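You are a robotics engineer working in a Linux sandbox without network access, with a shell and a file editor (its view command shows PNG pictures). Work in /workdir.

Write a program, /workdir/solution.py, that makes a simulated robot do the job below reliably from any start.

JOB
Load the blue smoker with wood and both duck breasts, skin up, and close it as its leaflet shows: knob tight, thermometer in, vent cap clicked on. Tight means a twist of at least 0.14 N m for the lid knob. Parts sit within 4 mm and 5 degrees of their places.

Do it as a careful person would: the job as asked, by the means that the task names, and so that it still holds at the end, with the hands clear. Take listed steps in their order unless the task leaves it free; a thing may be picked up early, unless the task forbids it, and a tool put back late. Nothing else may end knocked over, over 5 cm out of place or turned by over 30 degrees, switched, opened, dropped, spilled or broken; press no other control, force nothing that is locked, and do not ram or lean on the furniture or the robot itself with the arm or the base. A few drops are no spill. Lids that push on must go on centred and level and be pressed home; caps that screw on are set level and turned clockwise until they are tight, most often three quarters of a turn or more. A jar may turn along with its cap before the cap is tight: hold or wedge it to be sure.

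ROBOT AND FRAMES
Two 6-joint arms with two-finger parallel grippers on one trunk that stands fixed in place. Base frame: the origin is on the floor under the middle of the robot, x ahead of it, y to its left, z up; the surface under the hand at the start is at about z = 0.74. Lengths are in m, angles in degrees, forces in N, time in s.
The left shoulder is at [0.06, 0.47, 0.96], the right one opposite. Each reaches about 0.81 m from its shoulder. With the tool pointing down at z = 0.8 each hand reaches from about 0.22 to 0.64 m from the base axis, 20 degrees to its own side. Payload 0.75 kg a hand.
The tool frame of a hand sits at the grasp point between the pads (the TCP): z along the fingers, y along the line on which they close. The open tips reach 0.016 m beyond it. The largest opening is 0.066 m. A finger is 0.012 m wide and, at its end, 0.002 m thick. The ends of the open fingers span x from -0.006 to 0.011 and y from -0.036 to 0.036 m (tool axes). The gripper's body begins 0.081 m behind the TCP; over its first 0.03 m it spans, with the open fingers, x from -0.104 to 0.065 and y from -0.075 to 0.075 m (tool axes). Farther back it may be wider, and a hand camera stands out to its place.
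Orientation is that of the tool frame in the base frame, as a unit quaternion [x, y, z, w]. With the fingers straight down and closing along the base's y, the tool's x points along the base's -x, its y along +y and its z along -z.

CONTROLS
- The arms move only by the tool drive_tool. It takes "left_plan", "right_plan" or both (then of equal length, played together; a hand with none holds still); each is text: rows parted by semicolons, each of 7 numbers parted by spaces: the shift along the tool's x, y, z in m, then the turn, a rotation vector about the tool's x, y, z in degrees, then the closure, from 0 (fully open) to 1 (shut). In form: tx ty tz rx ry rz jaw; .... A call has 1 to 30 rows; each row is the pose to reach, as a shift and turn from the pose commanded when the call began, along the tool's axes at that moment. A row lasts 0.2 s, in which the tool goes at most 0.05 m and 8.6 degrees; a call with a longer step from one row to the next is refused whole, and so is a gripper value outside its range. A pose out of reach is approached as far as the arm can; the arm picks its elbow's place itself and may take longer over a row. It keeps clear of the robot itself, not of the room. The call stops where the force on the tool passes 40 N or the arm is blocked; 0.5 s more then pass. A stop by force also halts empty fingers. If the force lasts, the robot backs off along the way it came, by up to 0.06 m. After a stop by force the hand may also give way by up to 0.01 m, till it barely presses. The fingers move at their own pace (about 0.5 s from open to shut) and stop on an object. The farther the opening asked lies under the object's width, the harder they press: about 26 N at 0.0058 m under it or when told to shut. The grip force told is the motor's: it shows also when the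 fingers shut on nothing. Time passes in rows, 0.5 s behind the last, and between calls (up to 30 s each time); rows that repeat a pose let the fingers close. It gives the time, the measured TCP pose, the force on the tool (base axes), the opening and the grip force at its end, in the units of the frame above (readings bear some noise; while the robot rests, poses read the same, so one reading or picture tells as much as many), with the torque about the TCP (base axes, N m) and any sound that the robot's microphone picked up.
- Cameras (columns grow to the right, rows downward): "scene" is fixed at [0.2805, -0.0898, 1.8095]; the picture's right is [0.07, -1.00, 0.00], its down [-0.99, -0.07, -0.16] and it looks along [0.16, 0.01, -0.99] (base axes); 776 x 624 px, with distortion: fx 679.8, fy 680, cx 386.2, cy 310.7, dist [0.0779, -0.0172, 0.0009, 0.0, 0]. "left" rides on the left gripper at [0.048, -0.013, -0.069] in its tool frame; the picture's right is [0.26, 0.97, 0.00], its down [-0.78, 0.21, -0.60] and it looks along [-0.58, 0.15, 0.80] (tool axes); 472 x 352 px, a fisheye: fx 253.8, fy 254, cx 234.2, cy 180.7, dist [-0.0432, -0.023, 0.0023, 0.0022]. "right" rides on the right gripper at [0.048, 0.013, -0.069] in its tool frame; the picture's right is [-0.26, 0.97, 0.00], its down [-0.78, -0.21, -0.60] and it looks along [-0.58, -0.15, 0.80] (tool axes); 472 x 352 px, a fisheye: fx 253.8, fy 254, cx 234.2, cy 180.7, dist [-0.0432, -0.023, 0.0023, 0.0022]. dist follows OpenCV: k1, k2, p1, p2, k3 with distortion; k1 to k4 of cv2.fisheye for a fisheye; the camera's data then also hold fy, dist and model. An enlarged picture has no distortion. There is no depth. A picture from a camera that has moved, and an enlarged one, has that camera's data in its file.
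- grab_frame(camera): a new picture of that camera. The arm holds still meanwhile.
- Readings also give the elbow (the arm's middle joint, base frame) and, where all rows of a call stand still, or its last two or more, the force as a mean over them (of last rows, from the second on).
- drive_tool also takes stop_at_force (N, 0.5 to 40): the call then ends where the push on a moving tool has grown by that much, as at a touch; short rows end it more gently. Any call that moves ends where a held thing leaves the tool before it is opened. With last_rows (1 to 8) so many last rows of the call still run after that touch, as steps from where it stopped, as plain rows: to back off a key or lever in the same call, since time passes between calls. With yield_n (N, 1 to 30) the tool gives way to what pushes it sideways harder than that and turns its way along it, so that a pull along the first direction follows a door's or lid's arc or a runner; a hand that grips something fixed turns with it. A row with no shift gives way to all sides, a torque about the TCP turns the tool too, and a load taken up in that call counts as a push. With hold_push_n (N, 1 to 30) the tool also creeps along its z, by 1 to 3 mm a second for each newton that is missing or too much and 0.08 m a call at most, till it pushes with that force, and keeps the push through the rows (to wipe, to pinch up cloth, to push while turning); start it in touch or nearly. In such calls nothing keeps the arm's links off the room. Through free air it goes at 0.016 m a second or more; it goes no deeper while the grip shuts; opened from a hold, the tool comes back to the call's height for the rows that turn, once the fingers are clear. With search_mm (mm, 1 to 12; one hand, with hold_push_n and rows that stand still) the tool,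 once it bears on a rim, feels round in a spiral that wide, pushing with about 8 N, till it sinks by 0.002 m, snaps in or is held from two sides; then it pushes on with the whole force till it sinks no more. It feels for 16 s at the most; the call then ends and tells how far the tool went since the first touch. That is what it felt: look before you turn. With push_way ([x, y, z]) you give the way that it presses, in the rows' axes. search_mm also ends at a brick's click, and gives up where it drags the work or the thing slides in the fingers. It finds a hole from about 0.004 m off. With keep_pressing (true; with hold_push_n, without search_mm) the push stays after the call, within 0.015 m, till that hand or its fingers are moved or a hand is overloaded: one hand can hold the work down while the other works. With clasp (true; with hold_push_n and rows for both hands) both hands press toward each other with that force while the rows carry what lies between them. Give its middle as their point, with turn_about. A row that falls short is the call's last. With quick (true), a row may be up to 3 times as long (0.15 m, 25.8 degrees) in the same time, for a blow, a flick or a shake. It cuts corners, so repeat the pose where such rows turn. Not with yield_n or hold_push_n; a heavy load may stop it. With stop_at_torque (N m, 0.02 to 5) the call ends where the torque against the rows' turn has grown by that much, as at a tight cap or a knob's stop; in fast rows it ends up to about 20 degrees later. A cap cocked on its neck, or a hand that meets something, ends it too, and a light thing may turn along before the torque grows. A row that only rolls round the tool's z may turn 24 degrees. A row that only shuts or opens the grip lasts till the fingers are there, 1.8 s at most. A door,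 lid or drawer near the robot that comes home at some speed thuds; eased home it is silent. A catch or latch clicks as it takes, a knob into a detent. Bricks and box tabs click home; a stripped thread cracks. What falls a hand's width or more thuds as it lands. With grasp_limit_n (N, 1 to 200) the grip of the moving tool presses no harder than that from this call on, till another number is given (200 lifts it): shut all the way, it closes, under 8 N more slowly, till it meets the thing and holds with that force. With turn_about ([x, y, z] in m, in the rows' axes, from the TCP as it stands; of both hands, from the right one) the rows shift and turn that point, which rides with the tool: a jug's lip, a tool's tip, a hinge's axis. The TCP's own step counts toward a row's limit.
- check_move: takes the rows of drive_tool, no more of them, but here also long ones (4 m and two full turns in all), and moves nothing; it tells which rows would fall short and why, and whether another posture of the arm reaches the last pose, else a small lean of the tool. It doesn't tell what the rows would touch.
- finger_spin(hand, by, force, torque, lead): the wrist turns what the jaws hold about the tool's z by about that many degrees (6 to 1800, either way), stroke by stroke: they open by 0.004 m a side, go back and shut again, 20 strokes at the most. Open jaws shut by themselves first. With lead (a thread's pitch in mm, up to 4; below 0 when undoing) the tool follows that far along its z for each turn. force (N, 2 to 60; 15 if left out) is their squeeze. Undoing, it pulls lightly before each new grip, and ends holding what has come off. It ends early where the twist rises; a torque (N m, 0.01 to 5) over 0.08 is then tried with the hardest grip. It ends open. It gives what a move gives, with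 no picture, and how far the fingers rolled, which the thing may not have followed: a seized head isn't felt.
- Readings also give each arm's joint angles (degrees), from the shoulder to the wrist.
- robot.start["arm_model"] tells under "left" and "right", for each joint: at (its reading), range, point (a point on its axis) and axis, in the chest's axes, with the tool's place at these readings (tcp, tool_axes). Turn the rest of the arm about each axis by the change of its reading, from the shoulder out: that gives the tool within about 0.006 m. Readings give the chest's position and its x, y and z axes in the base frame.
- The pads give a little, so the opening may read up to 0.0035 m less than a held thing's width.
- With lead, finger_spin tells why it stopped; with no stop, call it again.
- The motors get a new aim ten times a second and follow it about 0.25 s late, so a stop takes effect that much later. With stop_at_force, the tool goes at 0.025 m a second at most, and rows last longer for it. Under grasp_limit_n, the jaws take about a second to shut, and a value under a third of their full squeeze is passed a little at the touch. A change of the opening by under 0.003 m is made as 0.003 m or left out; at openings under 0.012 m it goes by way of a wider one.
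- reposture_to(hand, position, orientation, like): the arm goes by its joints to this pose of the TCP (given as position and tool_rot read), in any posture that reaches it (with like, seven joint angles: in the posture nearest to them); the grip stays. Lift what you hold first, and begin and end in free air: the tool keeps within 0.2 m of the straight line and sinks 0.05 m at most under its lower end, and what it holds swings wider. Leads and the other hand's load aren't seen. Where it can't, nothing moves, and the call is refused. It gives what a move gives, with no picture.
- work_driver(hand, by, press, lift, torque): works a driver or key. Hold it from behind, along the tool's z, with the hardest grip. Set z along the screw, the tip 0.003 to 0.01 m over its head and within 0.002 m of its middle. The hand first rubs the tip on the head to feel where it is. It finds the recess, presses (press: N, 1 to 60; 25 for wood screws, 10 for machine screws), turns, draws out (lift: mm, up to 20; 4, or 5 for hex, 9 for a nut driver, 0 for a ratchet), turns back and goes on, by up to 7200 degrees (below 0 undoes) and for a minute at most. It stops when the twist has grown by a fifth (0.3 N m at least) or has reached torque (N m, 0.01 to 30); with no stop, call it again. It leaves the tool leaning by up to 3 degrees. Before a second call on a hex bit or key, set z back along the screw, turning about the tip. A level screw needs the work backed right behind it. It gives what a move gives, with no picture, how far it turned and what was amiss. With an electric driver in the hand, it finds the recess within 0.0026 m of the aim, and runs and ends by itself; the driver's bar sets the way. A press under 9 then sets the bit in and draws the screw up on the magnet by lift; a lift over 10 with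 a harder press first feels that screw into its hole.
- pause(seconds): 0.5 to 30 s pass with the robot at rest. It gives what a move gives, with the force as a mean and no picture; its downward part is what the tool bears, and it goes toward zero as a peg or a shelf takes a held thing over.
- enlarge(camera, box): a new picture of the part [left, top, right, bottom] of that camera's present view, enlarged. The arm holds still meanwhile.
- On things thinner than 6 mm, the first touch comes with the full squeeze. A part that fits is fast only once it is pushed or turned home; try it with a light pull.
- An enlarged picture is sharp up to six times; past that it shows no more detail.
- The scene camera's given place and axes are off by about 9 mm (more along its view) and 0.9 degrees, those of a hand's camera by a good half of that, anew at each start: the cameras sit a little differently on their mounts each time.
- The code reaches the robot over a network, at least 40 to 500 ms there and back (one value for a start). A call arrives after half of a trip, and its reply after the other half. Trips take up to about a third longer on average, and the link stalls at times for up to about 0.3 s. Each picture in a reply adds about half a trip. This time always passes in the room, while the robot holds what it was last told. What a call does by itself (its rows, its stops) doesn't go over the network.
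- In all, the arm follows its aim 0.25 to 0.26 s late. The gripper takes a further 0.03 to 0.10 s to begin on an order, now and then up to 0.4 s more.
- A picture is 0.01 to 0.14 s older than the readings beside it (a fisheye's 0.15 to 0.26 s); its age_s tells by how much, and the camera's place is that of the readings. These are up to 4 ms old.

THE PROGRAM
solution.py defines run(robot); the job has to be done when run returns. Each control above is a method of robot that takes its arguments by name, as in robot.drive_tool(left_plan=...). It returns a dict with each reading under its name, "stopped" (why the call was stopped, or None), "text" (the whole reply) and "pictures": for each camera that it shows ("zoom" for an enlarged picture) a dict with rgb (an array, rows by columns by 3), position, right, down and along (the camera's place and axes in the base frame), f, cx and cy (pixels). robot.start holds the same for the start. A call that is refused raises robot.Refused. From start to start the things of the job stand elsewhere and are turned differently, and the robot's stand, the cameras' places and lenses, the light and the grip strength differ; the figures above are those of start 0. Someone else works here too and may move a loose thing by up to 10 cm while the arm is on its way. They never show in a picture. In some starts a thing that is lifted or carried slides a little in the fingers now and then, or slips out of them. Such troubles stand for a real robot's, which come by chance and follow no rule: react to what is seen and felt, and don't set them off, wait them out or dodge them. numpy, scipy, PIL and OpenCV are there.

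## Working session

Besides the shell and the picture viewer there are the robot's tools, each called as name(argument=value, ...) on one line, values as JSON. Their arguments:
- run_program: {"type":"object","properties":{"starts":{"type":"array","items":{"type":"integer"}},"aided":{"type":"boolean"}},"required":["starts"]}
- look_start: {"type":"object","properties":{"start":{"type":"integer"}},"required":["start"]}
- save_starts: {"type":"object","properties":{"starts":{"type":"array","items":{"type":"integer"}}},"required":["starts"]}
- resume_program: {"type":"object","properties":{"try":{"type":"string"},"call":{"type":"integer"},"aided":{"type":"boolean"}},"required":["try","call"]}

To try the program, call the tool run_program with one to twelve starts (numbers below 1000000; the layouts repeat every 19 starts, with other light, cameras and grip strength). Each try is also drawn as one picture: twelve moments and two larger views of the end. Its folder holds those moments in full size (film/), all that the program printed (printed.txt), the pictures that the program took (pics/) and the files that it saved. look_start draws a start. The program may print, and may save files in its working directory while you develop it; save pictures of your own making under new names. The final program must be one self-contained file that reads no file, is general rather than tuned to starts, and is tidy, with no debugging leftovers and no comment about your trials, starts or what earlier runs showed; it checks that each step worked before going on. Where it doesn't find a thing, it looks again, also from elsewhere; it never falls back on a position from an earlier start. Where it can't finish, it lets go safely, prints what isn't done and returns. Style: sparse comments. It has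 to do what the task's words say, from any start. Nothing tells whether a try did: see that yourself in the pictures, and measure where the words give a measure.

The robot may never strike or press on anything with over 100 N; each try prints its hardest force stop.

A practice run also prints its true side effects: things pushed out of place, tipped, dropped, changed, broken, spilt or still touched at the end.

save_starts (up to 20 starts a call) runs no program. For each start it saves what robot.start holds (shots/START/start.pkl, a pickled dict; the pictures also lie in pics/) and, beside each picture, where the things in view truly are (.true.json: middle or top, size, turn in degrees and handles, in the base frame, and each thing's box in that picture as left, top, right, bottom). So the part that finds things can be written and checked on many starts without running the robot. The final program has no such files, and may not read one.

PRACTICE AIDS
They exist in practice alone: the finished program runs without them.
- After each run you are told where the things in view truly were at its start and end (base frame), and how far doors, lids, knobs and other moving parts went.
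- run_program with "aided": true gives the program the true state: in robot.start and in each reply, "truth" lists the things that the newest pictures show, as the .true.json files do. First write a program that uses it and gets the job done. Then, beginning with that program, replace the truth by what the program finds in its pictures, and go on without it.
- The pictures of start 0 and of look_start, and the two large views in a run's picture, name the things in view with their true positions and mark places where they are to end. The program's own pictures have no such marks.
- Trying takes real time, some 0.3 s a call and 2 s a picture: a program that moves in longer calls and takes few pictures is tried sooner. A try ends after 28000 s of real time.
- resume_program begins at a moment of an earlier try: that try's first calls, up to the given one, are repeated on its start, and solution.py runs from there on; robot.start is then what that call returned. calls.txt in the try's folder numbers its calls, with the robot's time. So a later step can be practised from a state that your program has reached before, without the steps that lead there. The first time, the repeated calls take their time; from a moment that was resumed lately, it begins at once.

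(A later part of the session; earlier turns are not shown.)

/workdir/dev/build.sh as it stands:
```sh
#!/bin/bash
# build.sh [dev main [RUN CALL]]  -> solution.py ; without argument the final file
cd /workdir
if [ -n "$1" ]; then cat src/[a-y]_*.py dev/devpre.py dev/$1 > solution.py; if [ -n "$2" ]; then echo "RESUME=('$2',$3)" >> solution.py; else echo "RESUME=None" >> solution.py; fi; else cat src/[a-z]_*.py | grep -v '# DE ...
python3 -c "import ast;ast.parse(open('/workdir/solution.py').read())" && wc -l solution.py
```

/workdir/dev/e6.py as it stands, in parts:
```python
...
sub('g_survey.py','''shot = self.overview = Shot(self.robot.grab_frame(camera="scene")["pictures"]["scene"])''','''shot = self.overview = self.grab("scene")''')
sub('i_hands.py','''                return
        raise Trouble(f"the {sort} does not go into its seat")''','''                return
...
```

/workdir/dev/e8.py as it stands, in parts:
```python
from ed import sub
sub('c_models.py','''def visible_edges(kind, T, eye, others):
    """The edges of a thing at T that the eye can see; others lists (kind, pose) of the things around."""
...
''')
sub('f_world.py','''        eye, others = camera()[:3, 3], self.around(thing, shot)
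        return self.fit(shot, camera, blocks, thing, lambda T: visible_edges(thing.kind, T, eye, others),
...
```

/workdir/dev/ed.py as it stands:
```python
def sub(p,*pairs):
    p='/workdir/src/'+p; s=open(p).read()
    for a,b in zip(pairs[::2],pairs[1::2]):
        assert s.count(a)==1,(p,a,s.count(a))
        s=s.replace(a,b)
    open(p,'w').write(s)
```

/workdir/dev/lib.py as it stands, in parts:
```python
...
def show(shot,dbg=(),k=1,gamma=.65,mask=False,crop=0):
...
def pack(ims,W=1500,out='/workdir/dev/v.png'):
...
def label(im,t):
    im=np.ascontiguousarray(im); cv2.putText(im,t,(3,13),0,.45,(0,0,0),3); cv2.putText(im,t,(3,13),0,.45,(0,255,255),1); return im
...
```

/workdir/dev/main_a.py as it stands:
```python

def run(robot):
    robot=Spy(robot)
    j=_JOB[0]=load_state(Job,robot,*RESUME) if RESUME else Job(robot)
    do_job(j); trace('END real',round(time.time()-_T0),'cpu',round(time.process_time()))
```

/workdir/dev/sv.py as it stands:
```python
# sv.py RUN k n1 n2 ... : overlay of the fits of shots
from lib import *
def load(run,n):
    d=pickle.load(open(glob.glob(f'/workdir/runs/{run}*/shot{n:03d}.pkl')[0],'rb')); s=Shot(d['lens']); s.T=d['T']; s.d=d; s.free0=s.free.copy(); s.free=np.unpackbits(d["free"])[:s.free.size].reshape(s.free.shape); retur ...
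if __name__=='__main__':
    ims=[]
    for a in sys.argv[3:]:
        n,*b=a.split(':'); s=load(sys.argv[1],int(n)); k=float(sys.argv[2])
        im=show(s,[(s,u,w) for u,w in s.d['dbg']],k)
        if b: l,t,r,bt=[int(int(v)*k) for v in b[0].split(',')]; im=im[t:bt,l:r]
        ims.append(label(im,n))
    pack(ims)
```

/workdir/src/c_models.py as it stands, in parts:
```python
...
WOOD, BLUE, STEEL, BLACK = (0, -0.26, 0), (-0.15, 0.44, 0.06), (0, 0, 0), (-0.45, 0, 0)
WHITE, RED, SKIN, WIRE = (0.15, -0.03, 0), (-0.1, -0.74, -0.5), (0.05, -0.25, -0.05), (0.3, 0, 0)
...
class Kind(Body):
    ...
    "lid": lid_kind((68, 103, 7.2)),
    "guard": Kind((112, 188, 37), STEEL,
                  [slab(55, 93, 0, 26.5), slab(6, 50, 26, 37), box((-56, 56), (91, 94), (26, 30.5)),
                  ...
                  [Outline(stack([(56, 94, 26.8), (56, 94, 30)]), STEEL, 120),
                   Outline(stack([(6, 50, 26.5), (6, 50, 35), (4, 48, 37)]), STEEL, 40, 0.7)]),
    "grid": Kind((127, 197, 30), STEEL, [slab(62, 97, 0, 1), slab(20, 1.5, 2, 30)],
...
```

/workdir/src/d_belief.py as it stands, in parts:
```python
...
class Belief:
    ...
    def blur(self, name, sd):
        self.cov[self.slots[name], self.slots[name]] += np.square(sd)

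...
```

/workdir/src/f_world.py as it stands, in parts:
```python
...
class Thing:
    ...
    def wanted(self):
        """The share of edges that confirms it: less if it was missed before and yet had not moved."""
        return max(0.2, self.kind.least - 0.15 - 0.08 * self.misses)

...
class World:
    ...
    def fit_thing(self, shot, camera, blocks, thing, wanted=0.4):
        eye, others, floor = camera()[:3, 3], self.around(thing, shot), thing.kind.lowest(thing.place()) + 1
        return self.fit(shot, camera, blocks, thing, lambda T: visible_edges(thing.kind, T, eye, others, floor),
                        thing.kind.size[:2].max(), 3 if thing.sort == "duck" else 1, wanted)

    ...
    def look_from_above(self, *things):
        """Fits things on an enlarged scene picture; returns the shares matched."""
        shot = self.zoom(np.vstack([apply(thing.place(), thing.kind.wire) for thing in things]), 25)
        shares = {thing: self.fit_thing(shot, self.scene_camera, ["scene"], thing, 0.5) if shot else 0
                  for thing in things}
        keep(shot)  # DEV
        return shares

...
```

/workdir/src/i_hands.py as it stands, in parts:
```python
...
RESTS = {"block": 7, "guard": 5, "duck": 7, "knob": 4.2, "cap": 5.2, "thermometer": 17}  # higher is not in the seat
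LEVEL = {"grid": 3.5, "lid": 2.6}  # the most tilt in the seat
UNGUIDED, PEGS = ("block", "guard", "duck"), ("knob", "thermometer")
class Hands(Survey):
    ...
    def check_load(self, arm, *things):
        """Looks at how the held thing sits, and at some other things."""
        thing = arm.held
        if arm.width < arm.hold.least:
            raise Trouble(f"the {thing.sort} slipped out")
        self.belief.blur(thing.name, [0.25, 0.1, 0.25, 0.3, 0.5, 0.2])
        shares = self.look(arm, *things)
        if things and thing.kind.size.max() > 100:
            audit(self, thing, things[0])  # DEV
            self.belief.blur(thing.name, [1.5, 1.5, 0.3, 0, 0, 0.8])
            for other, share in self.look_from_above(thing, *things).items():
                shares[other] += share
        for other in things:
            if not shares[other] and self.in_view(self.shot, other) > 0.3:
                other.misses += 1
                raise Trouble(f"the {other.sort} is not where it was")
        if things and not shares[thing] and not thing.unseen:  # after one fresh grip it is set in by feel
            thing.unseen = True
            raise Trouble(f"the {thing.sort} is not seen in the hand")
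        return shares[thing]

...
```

```bash
cd /workdir/dev; cat tr.sh; cat st2.py; echo ----; cat st3.py; echo ---; cat t31.py; ./tr.sh 046 520 605 'fit grid|fit pan|AUDIT|LEVEL|REST|INSPECT|look|zoom|GRASP|!!!' 230 | head -120
```

```text
#!/bin/bash
# tr.sh RUN from to [regex] [cols]
awk -v a=$2 -v b=$3 '$1>=a && $1<=b' /workdir/runs/$1*/trace.txt | grep -E "${4:-.}" | sed -E 's/([0-9]\.[0-9]{2})[0-9]+/\1/g; s/ +/ /g; s/\[ /[/g' | cut -c1-${5:-170}
import glob,re,numpy as np,sys
num=lambda s:[float(x) for x in re.findall(r'-?\d+\.?\d*',s)]
rows={}
for d in sorted(sum((glob.glob(f'/workdir/runs/{p}*/trace.txt') for p in sys.argv[1:]),[])):
    L=open(d).read().split('\n')
    for i,l in enumerate(L):
        if ' zoom #' in l and 'AUDIT' in L[i-1] and 'vs pan' in L[i-1] and 'INSPECT' not in L[i-2]:
            s=L[i-1].split()[2]; j=i+1; fit=None
            while 'AUDIT' not in L[j] and j<i+5:
                if f'fit {s}' in L[j]: fit=L[j]
                j+=1
            if 'AUDIT' not in L[j] or not fit or 'vs pan' not in L[j]: continue
            e0=num(L[i-1].split('err')[1])[:4]; e1=num(L[j].split('err')[1])[:4]; sh,c=num(re.split('ok|BAD',fit)[1])[:2]
            rows.setdefault(s,[]).append([' ok ' in fit,sh,c,np.hypot(*e0[:2]),np.hypot(*e1[:2]),abs(e0[3]),abs(e1[3])])
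for s,r in rows.items():
    r=np.array(r); print(s,len(r))
    for name,m in (('rejected',r[:,0]==0),('share<.6',(r[:,0]==1)&(r[:,1]<.6)),('share .6-.7',(r[:,0]==1)&(r[:,1]>=.6)&(r[:,1]<.7)),('share>.7',(r[:,0]==1)&(r[:,1]>=.7)),('count<30',(r[:,0]==1)&(r[:,2]<30)),('count 30-60',(r[:,0]==1)&(r[:,2]>=30)&(r[:,2]<60)),('count>60',(r[:,0]==1)&(r[:,2]>=60))):
        if m.any(): print('   %-12s n %3d  before rms %.1f max %.1f  after rms %.1f max %.1f  yaw %.1f -> %.1f'%(name,m.sum(),np.sqrt((r[m,3]**2).mean()),r[m,3].max(),np.sqrt((r[m,4]**2).mean()),r[m,4].max(),np.sqrt((r[m,5]**2).mean()),np.sqrt((r[m,6]**2).mean())))
----
import glob,re,numpy as np,sys
num=lambda s:[float(x) for x in re.findall(r'-?\d+\.?\d*',s)]
rows={}
for d in sorted(sum((glob.glob(f'/workdir/runs/{p}*/trace.txt') for p in sys.argv[1:]),[])):
    L=open(d).read().split('\n'); k=0
    for i,l in enumerate(L):
        if 'GRASP' in l: k=0
        if ' zoom #' in l and 'AUDIT' in L[i-1] and 'vs pan' in L[i-1] and 'INSPECT' not in L[i-2]:
            s=L[i-1].split()[2]; j=i+1; fit=None
            while 'AUDIT' not in L[j] and j<i+5:
                if f'fit {s}' in L[j]: fit=L[j]
                j+=1
            if 'AUDIT' not in L[j] or not fit or 'vs pan' not in L[j]: continue
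            e0=num(L[i-1].split('err')[1])[:4]; e1=num(L[j].split('err')[1])[:4]; sh,c=num(re.split('ok|BAD',fit)[1])[:2]
            rows.setdefault((s,min(k,1)),[]).append([np.hypot(*e0[:2]),np.hypot(*e1[:2])]); k+=1
            if max(np.hypot(*e0[:2]),np.hypot(*e1[:2]))>3.4 or abs(e1[3])>2: print(d.split('/')[3],l.split()[0],l.split()[-1],s,k,sh,c,e0,e1)
for s,r in sorted(rows.items()):
    r=np.array(r); print(s,len(r),np.sqrt((r**2).mean(0)).round(2),np.median(r,0).round(2))
---
from sv import *
import lib
num=lambda s:[float(x) for x in re.findall(r'-?\d+\.?\d*',s)]
def cases():
    out=[]
    for d in sorted(glob.glob('/workdir/runs/04[04]*/trace.txt')):
        L=open(d).read().split('\n'); n=None; seen=set()
        for i,l in enumerate(L):
            m=re.search(r'(look \w+|zoom) #(\d+)',l)
            if m: n=int(m.group(2)); kind=m.group(1)[:4]
            if 'AUDIT grid vs pan' in l:
                k='insp' if 'INSPECT' in L[i-1] else kind
                if k not in seen and norm(num(l.split('err')[1])[:3])<2: seen.add(k); out.append((k,d.split('/')[3],n))
    return out
def share(s,T,sd):
    st=s.d['state']; others=[(PLATFORM,pose(6*EX))]+[(KINDS[k],U) for n,(k,U,p) in st.items() if n!='grid' and norm((U-T)[:3,3])<330]
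    if s.fisheye:
        s.free=s.free0.copy(); q,w,P=s.d['arms'][st['grid'][2]=='right']
        for f in finger_solids(w): s.hide(P,f,1.2)
    return fit_edges(s,lambda U:visible_edges(KINDS['grid'],U,s.T[:3,3],others,KINDS['grid'].lowest(T)+1),T,np.diag(np.square(sd)),2)
def test(C,tag):
    for k in ('look','zoom','insp'):
        R=[]
        for kk,run,n in C:
            if kk!=k: continue
            s=load(run,n); T=s.d['state']['grid'][1]; sd=[1.5,1.5,1,.5,.5,.7]
            R.append([share(s,T@pose(y*EY),sd)[2] for y in (0,-6,6,-12,12,-24,24)])
        R=np.array(R); print(tag,k,len(R),'true min/med %.2f %.2f'%(R[:,0].min(),np.median(R[:,0])),'false med',np.median(R[:,1:],0),'max',R[:,1:].max(0),'margin min %.2f'%(R[:,0]-R[:,3:].max(1)).min(),flush=True)
if __name__=='__main__':
    C=cases(); test(C,'old'); KINDS['guard'].tone=WIRE; test(C,'any')
    KINDS['guard'].tone=(.6,0,0); test(C,'dark')
523 zoom #15
523 fit grid ok 0.69 215 [1. -2. -1.2 0. 0. -0.4] sd [8. 7.9 1.7 0.2 0.2 3.3]
523 fit grid ok 0.68 215 [12.9 -2.4 -1.1 0. 0. -0.4] sd [8. 7.9 1.7 0.2 0.2 3.3]
523 fit grid ok 0.67 212 [-11.1 -1.5 -1.2 0. 0. -0.4] sd [8. 7.9 1.7 0.2 0.2 3.3]
523 AUDIT grid vs world err [0.4 -7.8 -0. ] yaw -1.4 tilt est 0.0 true 0 
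523 fit pan BAD 0.7 204 [-0.1 0.2 0.2 -0. 0. 0. ] sd [0.5 0.4 1.6 0.1 0.1 0.1]
523 fit grid BAD 0.95 275 [0.6 -0. -0.5 0. 0. 0. ] sd [1. 0.5 1.7 0.2 0.1 0.2]
524 zoom #16
524 fit pan ok 0.89 261 [-0.4 0. 1.9 -0. 0. 0. ] sd [1.6 1.5 1.6 0.1 0.1 0.7]
524 INSPECT guard 0.96 [-1.3 0.6 3.3] 1.4 0.0
524 AUDIT guard vs pan err [0.6 0.2 -0.2] yaw 0.0 tilt est 0.4 true 0 true rel [-1. 0. 3.5] yaw 0.0
524 GRASP grid right (0, 10, 10) [600.4 -259.8 740. ]
527 look right #17 at [601.4 -265.1 915.5] q [18.5 45.4 48. 9.2 79. 108.3]
527 fit grid ok 0.92 250 [0. -0.4 0.6 -0. -0. -0. ] sd [1.4 1.4 1.2 0.3 0.3 0.3]
529 look right #18 at [599.4 -265.9 820.3] q [18.4 50.2 57.5 10. 65.4 105.5]
529 fit grid ok 0.93 196 [-0.1 -0.2 0.5 0. -0.1 -0. ] sd [0.9 0.8 0.8 0.3 0.2 0.5]
529 fit grid ok 0.65 144 [0. -0.1 0.2 0. -0.1 0. ] sd [0.9 0.8 0.8 0.3 0.2 0.5]
529 fit grid ok 0.69 151 [-0.4 -0.1 0.3 -0. -0. -0. ] sd [0.9 0.9 0.8 0.3 0.2 0.5]
531 look right #19 at [599.3 -264.9 788.9] q [18.5 52.9 58.4 10.2 61.8 104.9]
531 fit grid ok 0.92 172 [-0.2 -0.2 0.1 0. -0. 0.1] sd [0.7 0.7 0.6 0.3 0.2 0.5]
531 fit grid ok 0.64 126 [-0.2 -0.2 0.1 0. -0. 0.1] sd [0.7 0.7 0.6 0.3 0.2 0.5]
531 fit grid ok 0.71 134 [-0.2 -0.1 0. 0. 0. 0.2] sd [0.7 0.7 0.6 0.3 0.2 0.5]
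534 look right #20 at [599. -265.8 766.5] q [18.4 54.9 59.2 10.4 59.1 104.3]
534 fit grid ok 0.89 150 [0. -0.3 0. 0. -0.1 0.1] sd [0.5 0.5 0.6 0.2 0.2 0.3]
534 fit grid ok 0.64 109 [0. -0.3 0. 0. -0.1 0.1] sd [0.5 0.5 0.6 0.2 0.2 0.3]
534 fit grid ok 0.67 112 [0. -0.3 0. -0. 0. 0.1] sd [0.5 0.5 0.6 0.2 0.2 0.3]
534 AUDIT grid vs world err [0.1 -8.1 0. ] yaw -1.3 tilt est 0.0 true 0 
537 look right #21 at [600.3 -265.7 789.2] q [18.4 52.6 59. 10.2 61. 105.2]
537 fit grid ok 0.94 135 [0.4 -0.1 0.2 0. -2.6 -0.4] sd [1. 1.3 1.3 2.1 1.5 1.5]
541 look right #22 at [297.1 -102.9 843.9] q [60.1 31.1 88.2 -4.6 68.3 -29.6]
541 fit grid ok 0.53 78 [0. 0.1 0.2 0.1 0.2 -0.1] sd [0.4 0.5 0.5 0.7 0.4 0.4]
541 fit pan BAD 0.09 2 [0.2 -0. -0.1 0. -0. 0. ] sd [1.3 1.3 1.1 0.3 0.3 0.4]
541 AUDIT grid vs pan err [-0.1 0.7 0.8] yaw -0.1 tilt est 0.0 true 0 true rel [1. 1. 77.] yaw 0.0
542 zoom #23
542 fit grid ok 0.5 26 [-2.5 -0.3 0. -0. -0. -0.1] sd [1.9 1.9 1.9 0.5 0.4 0.9]
542 fit pan ok 0.92 76 [0.2 0.1 0.4 -0. 0. 0. ] sd [0.7 0.6 1.6 0.1 0.1 0.2]
542 AUDIT grid vs pan err [-2.8 0.4 0.6] yaw -0.2 tilt est 0.0 true 0 true rel [1. 1. 77.] yaw 0.0
546 look right #24 at [298.1 -102. 831.3] q [60.1 32.7 88.1 -5. 66.9 -29.8]
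546 fit grid ok 0.46 65 [1.2 0. 0. -0.1 -0.1 0. ] sd [0.9 1. 0.6 0.7 0.4 0.4]
546 fit grid ok 0.47 67 [1.2 0. -0.1 -0.1 -0.2 -0. ] sd [1.1 2.2 2.1 3.1 0.7 0.7]
546 fit grid ok 0.5 81 [1.7 0.2 0.5 -0.1 0.4 -0.1] sd [1.6 5.1 5. 7.5 1.6 1.6]
546 fit grid ok 0.52 83 [1.8 0.1 0.3 -0.2 0.4 -0.2] sd [2.9 11. 11. 16.5 3.3 3.3]
546 fit pan ok 0.8 34 [0.1 0.2 -0. 0. -0. 0.1] sd [0.8 0.8 1.1 0.3 0.3 0.3]
546 AUDIT grid vs pan err [-2.8 0.2 0.1] yaw 0.2 tilt est 0.4 true 0 true rel [0.1 3. 65. ] yaw 0.0
547 zoom #25
547 fit grid BAD 0.49 27 [-5.1 -0.1 0.5 0. -0.1 -0.2] sd [1.6 1.6 1.8 0.5 0.4 0.8]
547 fit pan ok 0.94 75 [-0.1 0.1 0.5 -0. 0. 0. ] sd [0.5 0.4 1.6 0.1 0.1 0.2]
547 AUDIT grid vs pan err [-2.9 0.2 0.1] yaw 0.1 tilt est 0.4 true 0 true rel [0.1 3. 65. ] yaw 0.0
551 REST grid 6.94
555 look right #26 at [297.1 -102.7 832.5] q [59.8 32.3 88.5 -4.5 66.7 -30.3]
555 fit grid ok 0.64 91 [0.4 0.2 0.6 0.2 0.3 -0. ] sd [1.6 1.6 0.7 0.7 0.4 0.9]
555 fit pan ok 0.78 33 [0.2 -0.1 0.1 -0. -0. 0.1] sd [1.3 1.2 0.9 0.3 0.3 0.6]
555 AUDIT grid vs pan err [-2.7 -0.1 0.7] yaw 0.1 tilt est 0.6 true 1 true rel [0.1 3. 66. ] yaw 0.0
556 zoom #27
556 fit grid ok 0.51 29 [-5.6 0. 0.6 -0. -0.1 -0.1] sd [1.7 1.7 1.8 0.5 0.4 0.9]
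556 fit pan ok 0.99 66 [0.4 0.1 0.5 -0. 0. -0.1] sd [1. 0.7 1.6 0.1 0.1 0.4]
556 AUDIT grid vs pan err [-8.4 -0.1 0.9] yaw 0.1 tilt est 0.4 true 1 true rel [0.1 3. 66. ] yaw 0.0
559 look right #28 at [301.6 -103.1 833.5] q [59.4 32.2 88.5 -5. 66.1 -30.3]
559 fit grid ok 0.49 53 [-0.9 0.2 0.2 -0.1 0.4 -0.1] sd [0.7 0.7 0.6 0.7 0.4 0.4]
559 fit grid ok 0.69 73 [0.4 1.4 3.1 -0.4 -0.4 -0.1] sd [0.9 2.1 2.1 3.1 0.7 0.7]
559 fit grid ok 0.39 47 [-0.3 -2.1 -7. 0.3 0.7 -0.3] sd [1.4 5. 5. 7.5 1.6 1.6]
559 fit grid ok 0.41 53 [1.7 -2.5 -6.8 0.3 2.1 -0.3] sd [2.8 11. 11. 16.5 3.3 3.3]
559 fit pan ok 0.77 30 [0. -0.1 0.1 -0. -0. -0. ] sd [0.7 0.6 0.9 0.3 0.3 0.3]
559 AUDIT grid vs pan err [-7.9 1.9 3.8] yaw 0.0 tilt est 0.8 true 1 true rel [1.1 8. 67. ] yaw 0.0
560 zoom #29
560 fit grid ok 0.51 33 [-6.2 -1.6 0.4 -0. -0.3 0.1] sd [1.7 1.6 1.8 0.6 0.4 0.9]
560 fit pan ok 0.98 67 [-0.1 0.1 0.6 -0. 0. 0. ] sd [0.6 0.4 1.6 0.1 0.1 0.2]
560 AUDIT grid vs pan err [-14. 0.4 3.7] yaw 0.1 tilt est 1.1 true 1 true rel [1.1 8. 67. ] yaw 0.0
563 look right #30 at [307.3 -103. 828.5] q [58.5 33.1 87.9 -4.5 65.6 -31.2]
563 fit grid BAD 0.28 37 [-0.8 0.4 0.5 0.4 0.4 0.1] sd [0.6 0.7 0.6 0.7 0.5 0.4]
563 fit grid ok 0.56 63 [-1. 0.3 -0.8 0.4 1.7 -0.5] sd [0.8 2.1 2.1 3.1 0.8 0.7]
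563 fit grid ok 0.57 67 [-1. 0.3 -1.1 0.2 2. -0.6] sd [1.4 5. 5. 7.5 1.6 1.5]
563 fit grid ok 0.4 50 [1.1 -2.6 -11. -0.3 -2. 0.5] sd [2.8 11. 11. 16.5 3.3 3.3]
563 fit pan ok 0.83 33 [-0.1 -0. -0. 0. 0. 0. ] sd [0.7 0.6 0.9 0.3 0.3 0.2]
563 AUDIT grid vs pan err [-14.2 -0.2 3. ] yaw -0.7 tilt est 1.5 true 1 true rel [0.2 14. 62. ] yaw 0.0
564 zoom #31
564 fit grid ok 0.51 37 [-5.2 0.1 0.2 -0.3 -0. 0.7] sd [1.7 1.6 1.8 0.8 0.4 0.9]
564 fit pan ok 0.99 77 [-0.1 0. 0.7 -0. 0. 0. ] sd [0.5 0.4 1.6 0.1 0.1 0.2]
564 AUDIT grid vs pan err [-19.2 -0.1 2.8] yaw 0.0 tilt est 1.3 true 1 true rel [0.2 14. 62. ] yaw 0.0
568 REST grid 10.34
573 look right #32 at [311.2 -102.1 830.5] q [58.6 33.6 86.6 -5.5 66.8 -30.6]
573 fit grid ok 0.48 52 [0.2 0.1 -0.7 -0.1 0. 0. ] sd [0.6 0.6 0.7 0.9 0.4 0.4]
573 fit grid ok 0.49 51 [0.1 -0.9 -0.8 -0.2 -0. 0. ] sd [0.8 2.1 2.1 3.1 0.7 0.7]
573 fit grid ok 0.55 56 [-1.1 -2.8 -5.2 -0.1 1.9 0. ] sd [1.4 5. 5. 7.6 1.6 1.6]
573 fit grid ok 0.59 71 [2.4 -3.5 -5.2 -0.2 4.3 0.3] sd [2.8 11. 11. 16.5 3.3 3.3]
573 fit pan ok 0.62 26 [-0. 0.2 -0. 0. 0. 0. ] sd [1.3 1.2 0.9 0.3 0.3 0.6]
573 AUDIT grid vs pan err [-18.9 0.6 2.2] yaw 0.0 tilt est 0.4 true 1 true rel [0.3 18. 64. ] yaw 0.0
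574 zoom #33
574 fit grid BAD 0.46 36 [-4.6 -0.9 0.3 -0. -0.1 -0. ] sd [1.7 1.6 1.8 0.6 0.4 0.8]
574 fit pan ok 0.96 90 [-0.4 0. 0.7 -0. 0. 0.1] sd [1.1 0.7 1.6 0.1 0.1 0.4]
574 AUDIT grid vs pan err [-18.7 0.7 2.2] yaw -0.0 tilt est 0.4 true 1 true rel [0.3 18. 64. ] yaw 0.0
578 look right #34 at [312.4 -101.9 830.6] q [58.5 33.7 86.5 -5.6 66.7 -30.6]
578 fit grid ok 0.38 40 [-0.6 -0.9 0.3 0.1 0.1 -0. ] sd [1.6 1.6 0.7 0.7 0.5 0.9]
578 fit grid ok 0.51 53 [0.9 -0.2 2.3 -0.2 -0.2 0.2] sd [1.7 2.5 2.1 3.1 0.8 1.1]
578 fit grid ok 0.61 69 [-2. -2.7 -4.4 -0. 2.1 0.3] sd [2. 5.2 5. 7.5 1.6 1.7]
578 fit grid ok 0.69 90 [-6.7 -1.9 -4.1 -0.1 -1. -0. ] sd [3.2 11.1 11. 16.5 3.3 3.4]
578 fit pan BAD 0.3 26 [-0. -0. -0. 0. 0. -0.] sd [0.8 0.6 0.9 0.3 0.3 0.3]
578 AUDIT grid vs pan err [-19.9 -1.8 -2.1] yaw 0.1 tilt est 2.4 true 1 true rel [0.3 19. 64. ] yaw 0.0
579 zoom #35
579 fit grid ok 0.51 42 [-3.7 1.8 -0. -0.1 -0.5 -0.2] sd [1.8 1.7 1.8 0.6 0.6 0.9]
579 fit pan ok 0.99 77 [0.1 0. 0.4 -0. 0. -0. ] sd [0.6 0.4 1.6 0.1 0.1 0.2]
579 AUDIT grid vs pan err [-23.7 -0. -2.4] yaw -0.1 tilt est 1.9 true 1 true rel [0.3 19. 64. ] yaw 0.0
583 look right #36 at [316.5 -102. 836.6] q [58.7 33. 86.4 -7.2 66.7 -29.8]
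583 fit grid ok 0.37 46 [-0.4 -0.1 -0.1 -0. 0.3 -0. ] sd [0.7 0.7 0.6 0.8 0.5 0.4]
583 fit grid ok 0.46 54 [-0.4 -0.9 -0.2 -0.1 0.3 -0. ] sd [0.9 2.1 2.1 3.1 0.8 0.7]
583 fit grid ok 0.45 54 [-0.5 -0.9 -0.2 -0.1 0.3 0.1] sd [1.5 5. 5. 7.5 1.6 1.6]
583 fit grid ok 0.53 62 [-4. -2.9 -5.5 -0.1 1.3 -0.1] sd [2.9 11. 11. 16.5 3.3 3.4]
583 fit pan BAD 0.22 22 [0.1 -0.2 0.2 -0. -0. -0. ] sd [0.8 0.6 0.9 0.3 0.3 0.2]
583 AUDIT grid vs pan err [-27.3 -4.2 -8.4] yaw -0.1 tilt est 1.6 true 2 true rel [-0.6 24. 70. ] yaw 0.0
584 zoom #37
584 fit grid BAD 0.4 25 [-1.5 2.9 -0.1 -0.1 -0. -0.1] sd [1.7 1.8 1.8 0.7 0.4 1. ]
584 fit pan ok 0.96 90 [-0.3 0. 0.8 -0. -0. 0. ] sd [0.5 0.4 1.6 0.1 0.1 0.2]
584 AUDIT grid vs pan err [-27.2 -4.2 -8.4] yaw -0.1 tilt est 1.6 true 2 true rel [-0.6 24. 70. ] yaw 0.0
589 REST grid -0.42
590 look right #38 at [321. -100.1 821.5] q [58.8 34.8 86.4 -8.5 64.5 -28.6]
590 fit grid ok 0.5 63 [2.2 -0.2 -6. 0.5 -3.8 -0.1] sd [2.5 2.6 2.1 2.1 2. 2.2]
590 LEVEL grid -0.4 [-2.8 -2.8] 3.5
590 AUDIT grid vs pan err [-25.2 -3.7 -14.8] yaw -0.3 tilt est 3.5 true 5 true rel [-1.5 28. 55. ] yaw 0.0
594 look right #39 at [320.5 -99.4 871.8] q [58.9 30.2 83.8 -7.8 71.5 -30. ]
594 fit pan ok 0.56 82 [-2.1 -0. 0.7 -0. 0.3 -0. ] sd [1. 1. 1. 0.3 0.3 0.3]
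```

```bash
cd /workdir/dev; cat sv.py | head -50; python3 sv.py 046 3 23 27 31 24 28 32; python3 st2.py 040 041 042 044
```

```text
# sv.py RUN k n1 n2 ... : overlay of the fits of shots
from lib import *
def load(run,n):
    d=pickle.load(open(glob.glob(f'/workdir/runs/{run}*/shot{n:03d}.pkl')[0],'rb')); s=Shot(d['lens']); s.T=d['T']; s.d=d; s.free0=s.free.copy(); s.free=np.unpackbits(d["free"])[:s.free.size].reshape(s.free.shape); return s
if __name__=='__main__':
    ims=[]
    for a in sys.argv[3:]:
        n,*b=a.split(':'); s=load(sys.argv[1],int(n)); k=float(sys.argv[2])
        im=show(s,[(s,u,w) for u,w in s.d['dbg']],k)
        if b: l,t,r,bt=[int(int(v)*k) for v in b[0].split(',')]; im=im[t:bt,l:r]
        ims.append(label(im,n))
    pack(ims)
guard 124
   rejected     n   2  before rms 1.6 max 1.7  after rms 1.7 max 1.9  yaw 0.1 -> 0.1
   share .6-.7  n   1  before rms 2.4 max 2.4  after rms 2.6 max 2.6  yaw 0.5 -> 0.4
   share>.7     n 121  before rms 1.0 max 3.4  after rms 1.2 max 3.9  yaw 0.5 -> 0.5
   count<30     n  34  before rms 1.0 max 2.8  after rms 1.2 max 3.3  yaw 0.5 -> 0.5
   count 30-60  n  84  before rms 1.1 max 3.4  after rms 1.3 max 3.9  yaw 0.5 -> 0.4
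   count>60     n   4  before rms 1.4 max 2.3  after rms 0.8 max 1.0  yaw 0.2 -> 0.2
grid 47
   rejected     n   4  before rms 1.5 max 2.0  after rms 1.5 max 2.0  yaw 0.6 -> 0.6
   share<.6     n  14  before rms 1.0 max 2.1  after rms 0.7 max 1.3  yaw 0.3 -> 0.4
   share .6-.7  n  11  before rms 1.3 max 1.8  after rms 1.1 max 1.9  yaw 0.4 -> 0.5
   share>.7     n  18  before rms 1.0 max 2.0  after rms 1.0 max 1.6  yaw 0.2 -> 0.2
   count<30     n   6  before rms 1.2 max 1.8  after rms 0.6 max 0.9  yaw 0.4 -> 0.3
   count 30-60  n   9  before rms 1.2 max 2.1  after rms 0.8 max 1.2  yaw 0.3 -> 0.3
   count>60     n  28  before rms 1.0 max 2.0  after rms 1.0 max 1.9  yaw 0.3 -> 0.4
lid 74
   share<.6     n   1  before rms 0.4 max 0.4  after rms 0.5 max 0.5  yaw 1.0 -> 1.0
   share .6-.7  n   1  before rms 1.6 max 1.6  after rms 2.4 max 2.4  yaw 0.9 -> 0.9
   share>.7     n  72  before rms 1.3 max 3.6  after rms 1.3 max 3.9  yaw 0.4 -> 0.4
   count<30     n   2  before rms 1.4 max 1.9  after rms 0.6 max 0.7  yaw 0.0 -> 0.4
   count 30-60  n  30  before rms 1.1 max 2.6  after rms 1.2 max 3.7  yaw 0.5 -> 0.5
   count>60     n  42  before rms 1.4 max 3.6  after rms 1.5 max 3.9  yaw 0.4 -> 0.4
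duck 22
   rejected     n  11  before rms 0.9 max 1.6  after rms 0.9 max 1.8  yaw 0.8 -> 0.9
   share<.6     n   1  before rms 0.6 max 0.6  after rms 0.5 max 0.5  yaw 0.6 -> 0.6
   share .6-.7  n   9  before rms 1.1 max 1.5  after rms 1.4 max 1.9  yaw 1.0 -> 0.9
   share>.7     n   1  before rms 1.3 max 1.3  after rms 1.4 max 1.4  yaw 0.6 -> 0.7
   count<30     n  11  before rms 1.1 max 1.5  after rms 1.3 max 1.9  yaw 1.0 -> 0.9
```

View /workdir/dev/v.png

```text
read_image /workdir/dev/v.png failed: ret.returncode=1, ret.stderr=b'convert: the picture is 2332x8844 pixels; each side may be at most 4096\n'
```

```bash
cd /workdir/dev; python3 - <<'E'
from sv import *
import cv2
ims=[]
for n in (23,27,31):
    s=load('046',n); print(s.size)
    k=480/s.size[0]
    ims.append(label(show(s,[(s,u,w) for u,w in s.d['dbg']],k),str(n)))
for n in (22,24,28):
    s=load('046',n)
    ims.append(label(show(s,[(s,u,w) for u,w in s.d['dbg'][:1]],1.0),str(n)))
pack(ims)
print(cv2.imread('v.png').shape)
E
```

```text
[776 628]
[776 628]
[776 628]
(748, 1452, 3)
```

View /workdir/dev/v.png

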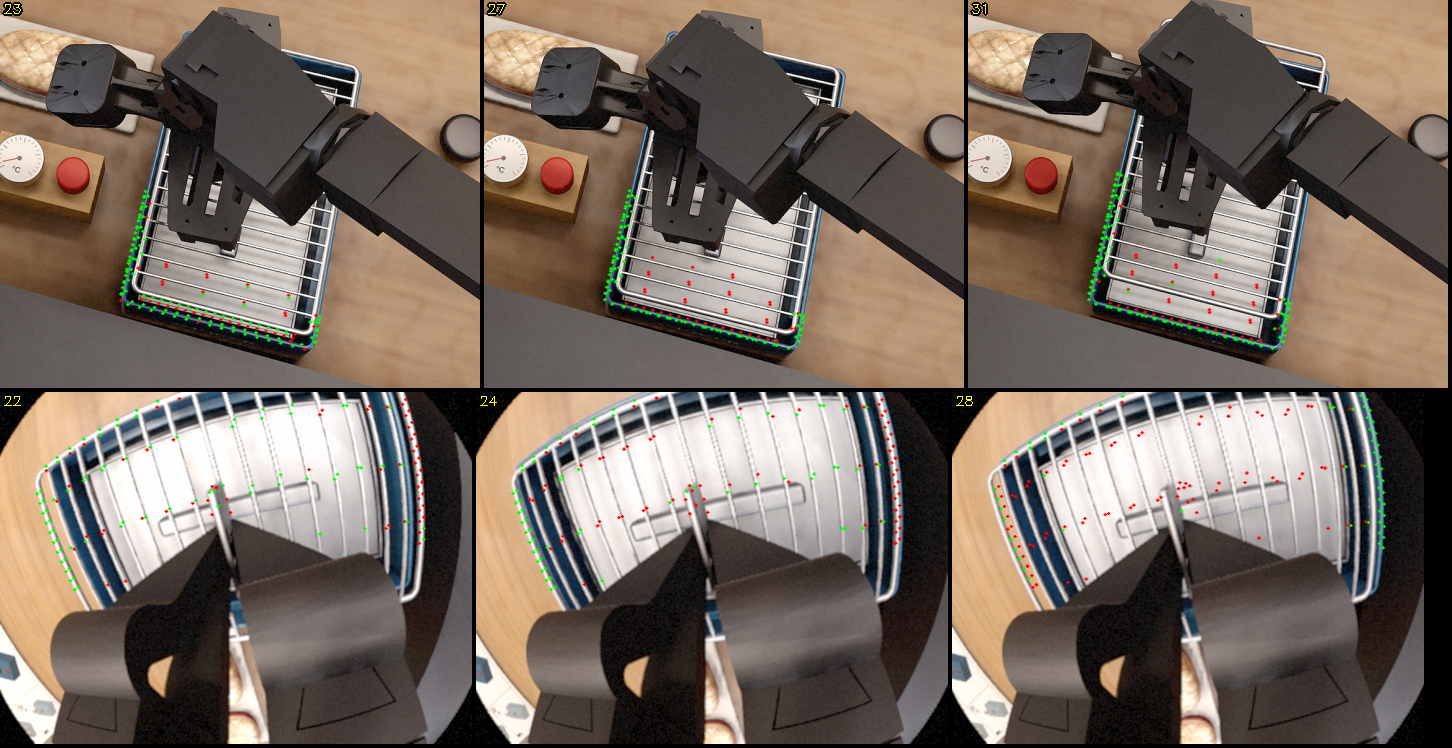

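```bash
cd /workdir/dev; python3 st3.py 040 041 042 044 | cut -c1-170 | tail -22; sed -i 's/C=cases(); test(C,.old.); KINDS/C=[c for c in cases() if c[0]=="insp"]; KINDS/; s/^    KINDS\[.guard.\].tone=(.6,0,0).*$//; s/for k in (.look.,.zoom.,.insp.):/for k in ("insp",):/' t31.py; time python3 t31.py
```

```text
044_start127 366 #111 guard 1 0.89 32.0 [-0.3, 0.9, -0.5, 0.1] [0.3, 3.9, -0.6, -0.1]
044_start127 369 #113 guard 2 0.9 32.0 [0.4, 1.2, -0.7, -0.1] [0.7, 3.8, -0.8, 0.0]
044_start128 586 #188 lid 3 0.82 56.0 [-1.4, -2.2, 1.0, 0.1] [-3.2, -1.9, 2.0, 0.0]
044_start128 591 #190 lid 4 0.96 69.0 [-3.2, -1.7, 0.7, 0.2] [-2.0, -2.0, 0.7, 0.1]
044_start128 596 #192 lid 5 0.84 60.0 [-2.1, -2.1, 0.5, -0.0] [-3.4, -1.9, 0.6, -0.1]
044_start131 548 #177 duck 2 0.66 12.0 [-0.2, 1.6, -2.0, 2.2] [0.8, 1.6, -1.0, 2.2]
('duck', 0) 6 [0.93 0.95] [0.91 1.01]
('duck', 1) 16 [1.02 1.17] [0.99 0.92]
('grid', 0) 20 [1.27 1.06] [0.98 0.83]
('grid', 1) 27 [0.95 0.93] [0.85 0.71]
('guard', 0) 21 [1.08 1.54] [0.95 0.81]
('guard', 1) 103 [1.05 1.2 ] [0.71 0.89]
('lid', 0) 21 [1.09 0.94] [0.76 0.61]
('lid', 1) 53 [1.38 1.47] [0.86 0.86]
any insp 20 true min/med 0.52 0.61 false med [0.58 0.58 0.46 0.48 0.48 0.47] max [0.83 0.88 0.75 0.57 0.65 0.59] margin min -0.05
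real	0m10.044s
user	0m18.615s
sys	0m0.235s
```

```bash
cd /workdir/dev; python3 - <<'E'
from ed import sub
sub('i_hands.py', """            self.belief.blur(thing.name, [1.5, 1.5, 0.3, 0, 0, 0.8])
""", "", """LEVEL = {"grid": 3.5,""", """LEVEL = {"grid": 3.2,""")
sub('f_world.py', """        shares = {thing: self.fit_thing(shot, self.scene_camera, ["scene"], thing, 0.5) if shot else 0
                  for thing in things}
""", """        wanted = {thing: 0.7 if isinstance(thing.parent, Arm) else 0.5 for thing in things}  # a hand hides most
        shares = {thing: self.fit_thing(shot, self.scene_camera, ["scene"], thing, wanted[thing]) if shot else 0
                  for thing in things}
""")
sub('c_models.py', """    "guard": Kind((112, 188, 37), STEEL,""", """    "guard": Kind((112, 188, 37), WIRE,""",
 """(4, 48, 37)]), STEEL, 40, 0.7)]),""", """(4, 48, 37)]), WIRE, 40, 0.7)]),""")
E
cat ed.py; ./build.sh main_a.py; grep -n "WIRE" ../src/*.py | cut -c1-160
```

```text
def sub(p,*pairs):
    p='/workdir/src/'+p; s=open(p).read()
    for a,b in zip(pairs[::2],pairs[1::2]):
        assert s.count(a)==1,(p,a,s.count(a))
        s=s.replace(a,b)
    open(p,'w').write(s)
2389 solution.py
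../src/c_models.py:8:WHITE, RED, SKIN, WIRE = (0.15, -0.03, 0), (-0.1, -0.74, -0.5), (0.05, -0.25, -0.05), (0.3, 0, 0)
../src/c_models.py:86:    wires = [Outline((thin * [1, 1, 56])[:, [2, 0, 1]] + [0, 12.03 * k, 2.6], WIRE, 8, 0.3) for k in range(-7, 8) if k]
../src/c_models.py:88:        wires += [Outline((thick * [1, 1, half])[:, order] + np.array([s * far, 1.6, 0])[order], WIRE, 36)
../src/c_models.py:119:    "guard": Kind((112, 188, 37), WIRE,
../src/c_models.py:123:                   Outline(stack([(6, 50, 26.5), (6, 50, 35), (4, 48, 37)]), WIRE, 40, 0.7)]),
```

```bash
cd /workdir; sed -i 's/\bWIRE\b/SHINY/g' src/c_models.py; awk 'length>120 && !/# DEV$/' src/*.py; dev/build.sh main_a.py
```

```text
2389 solution.py
```

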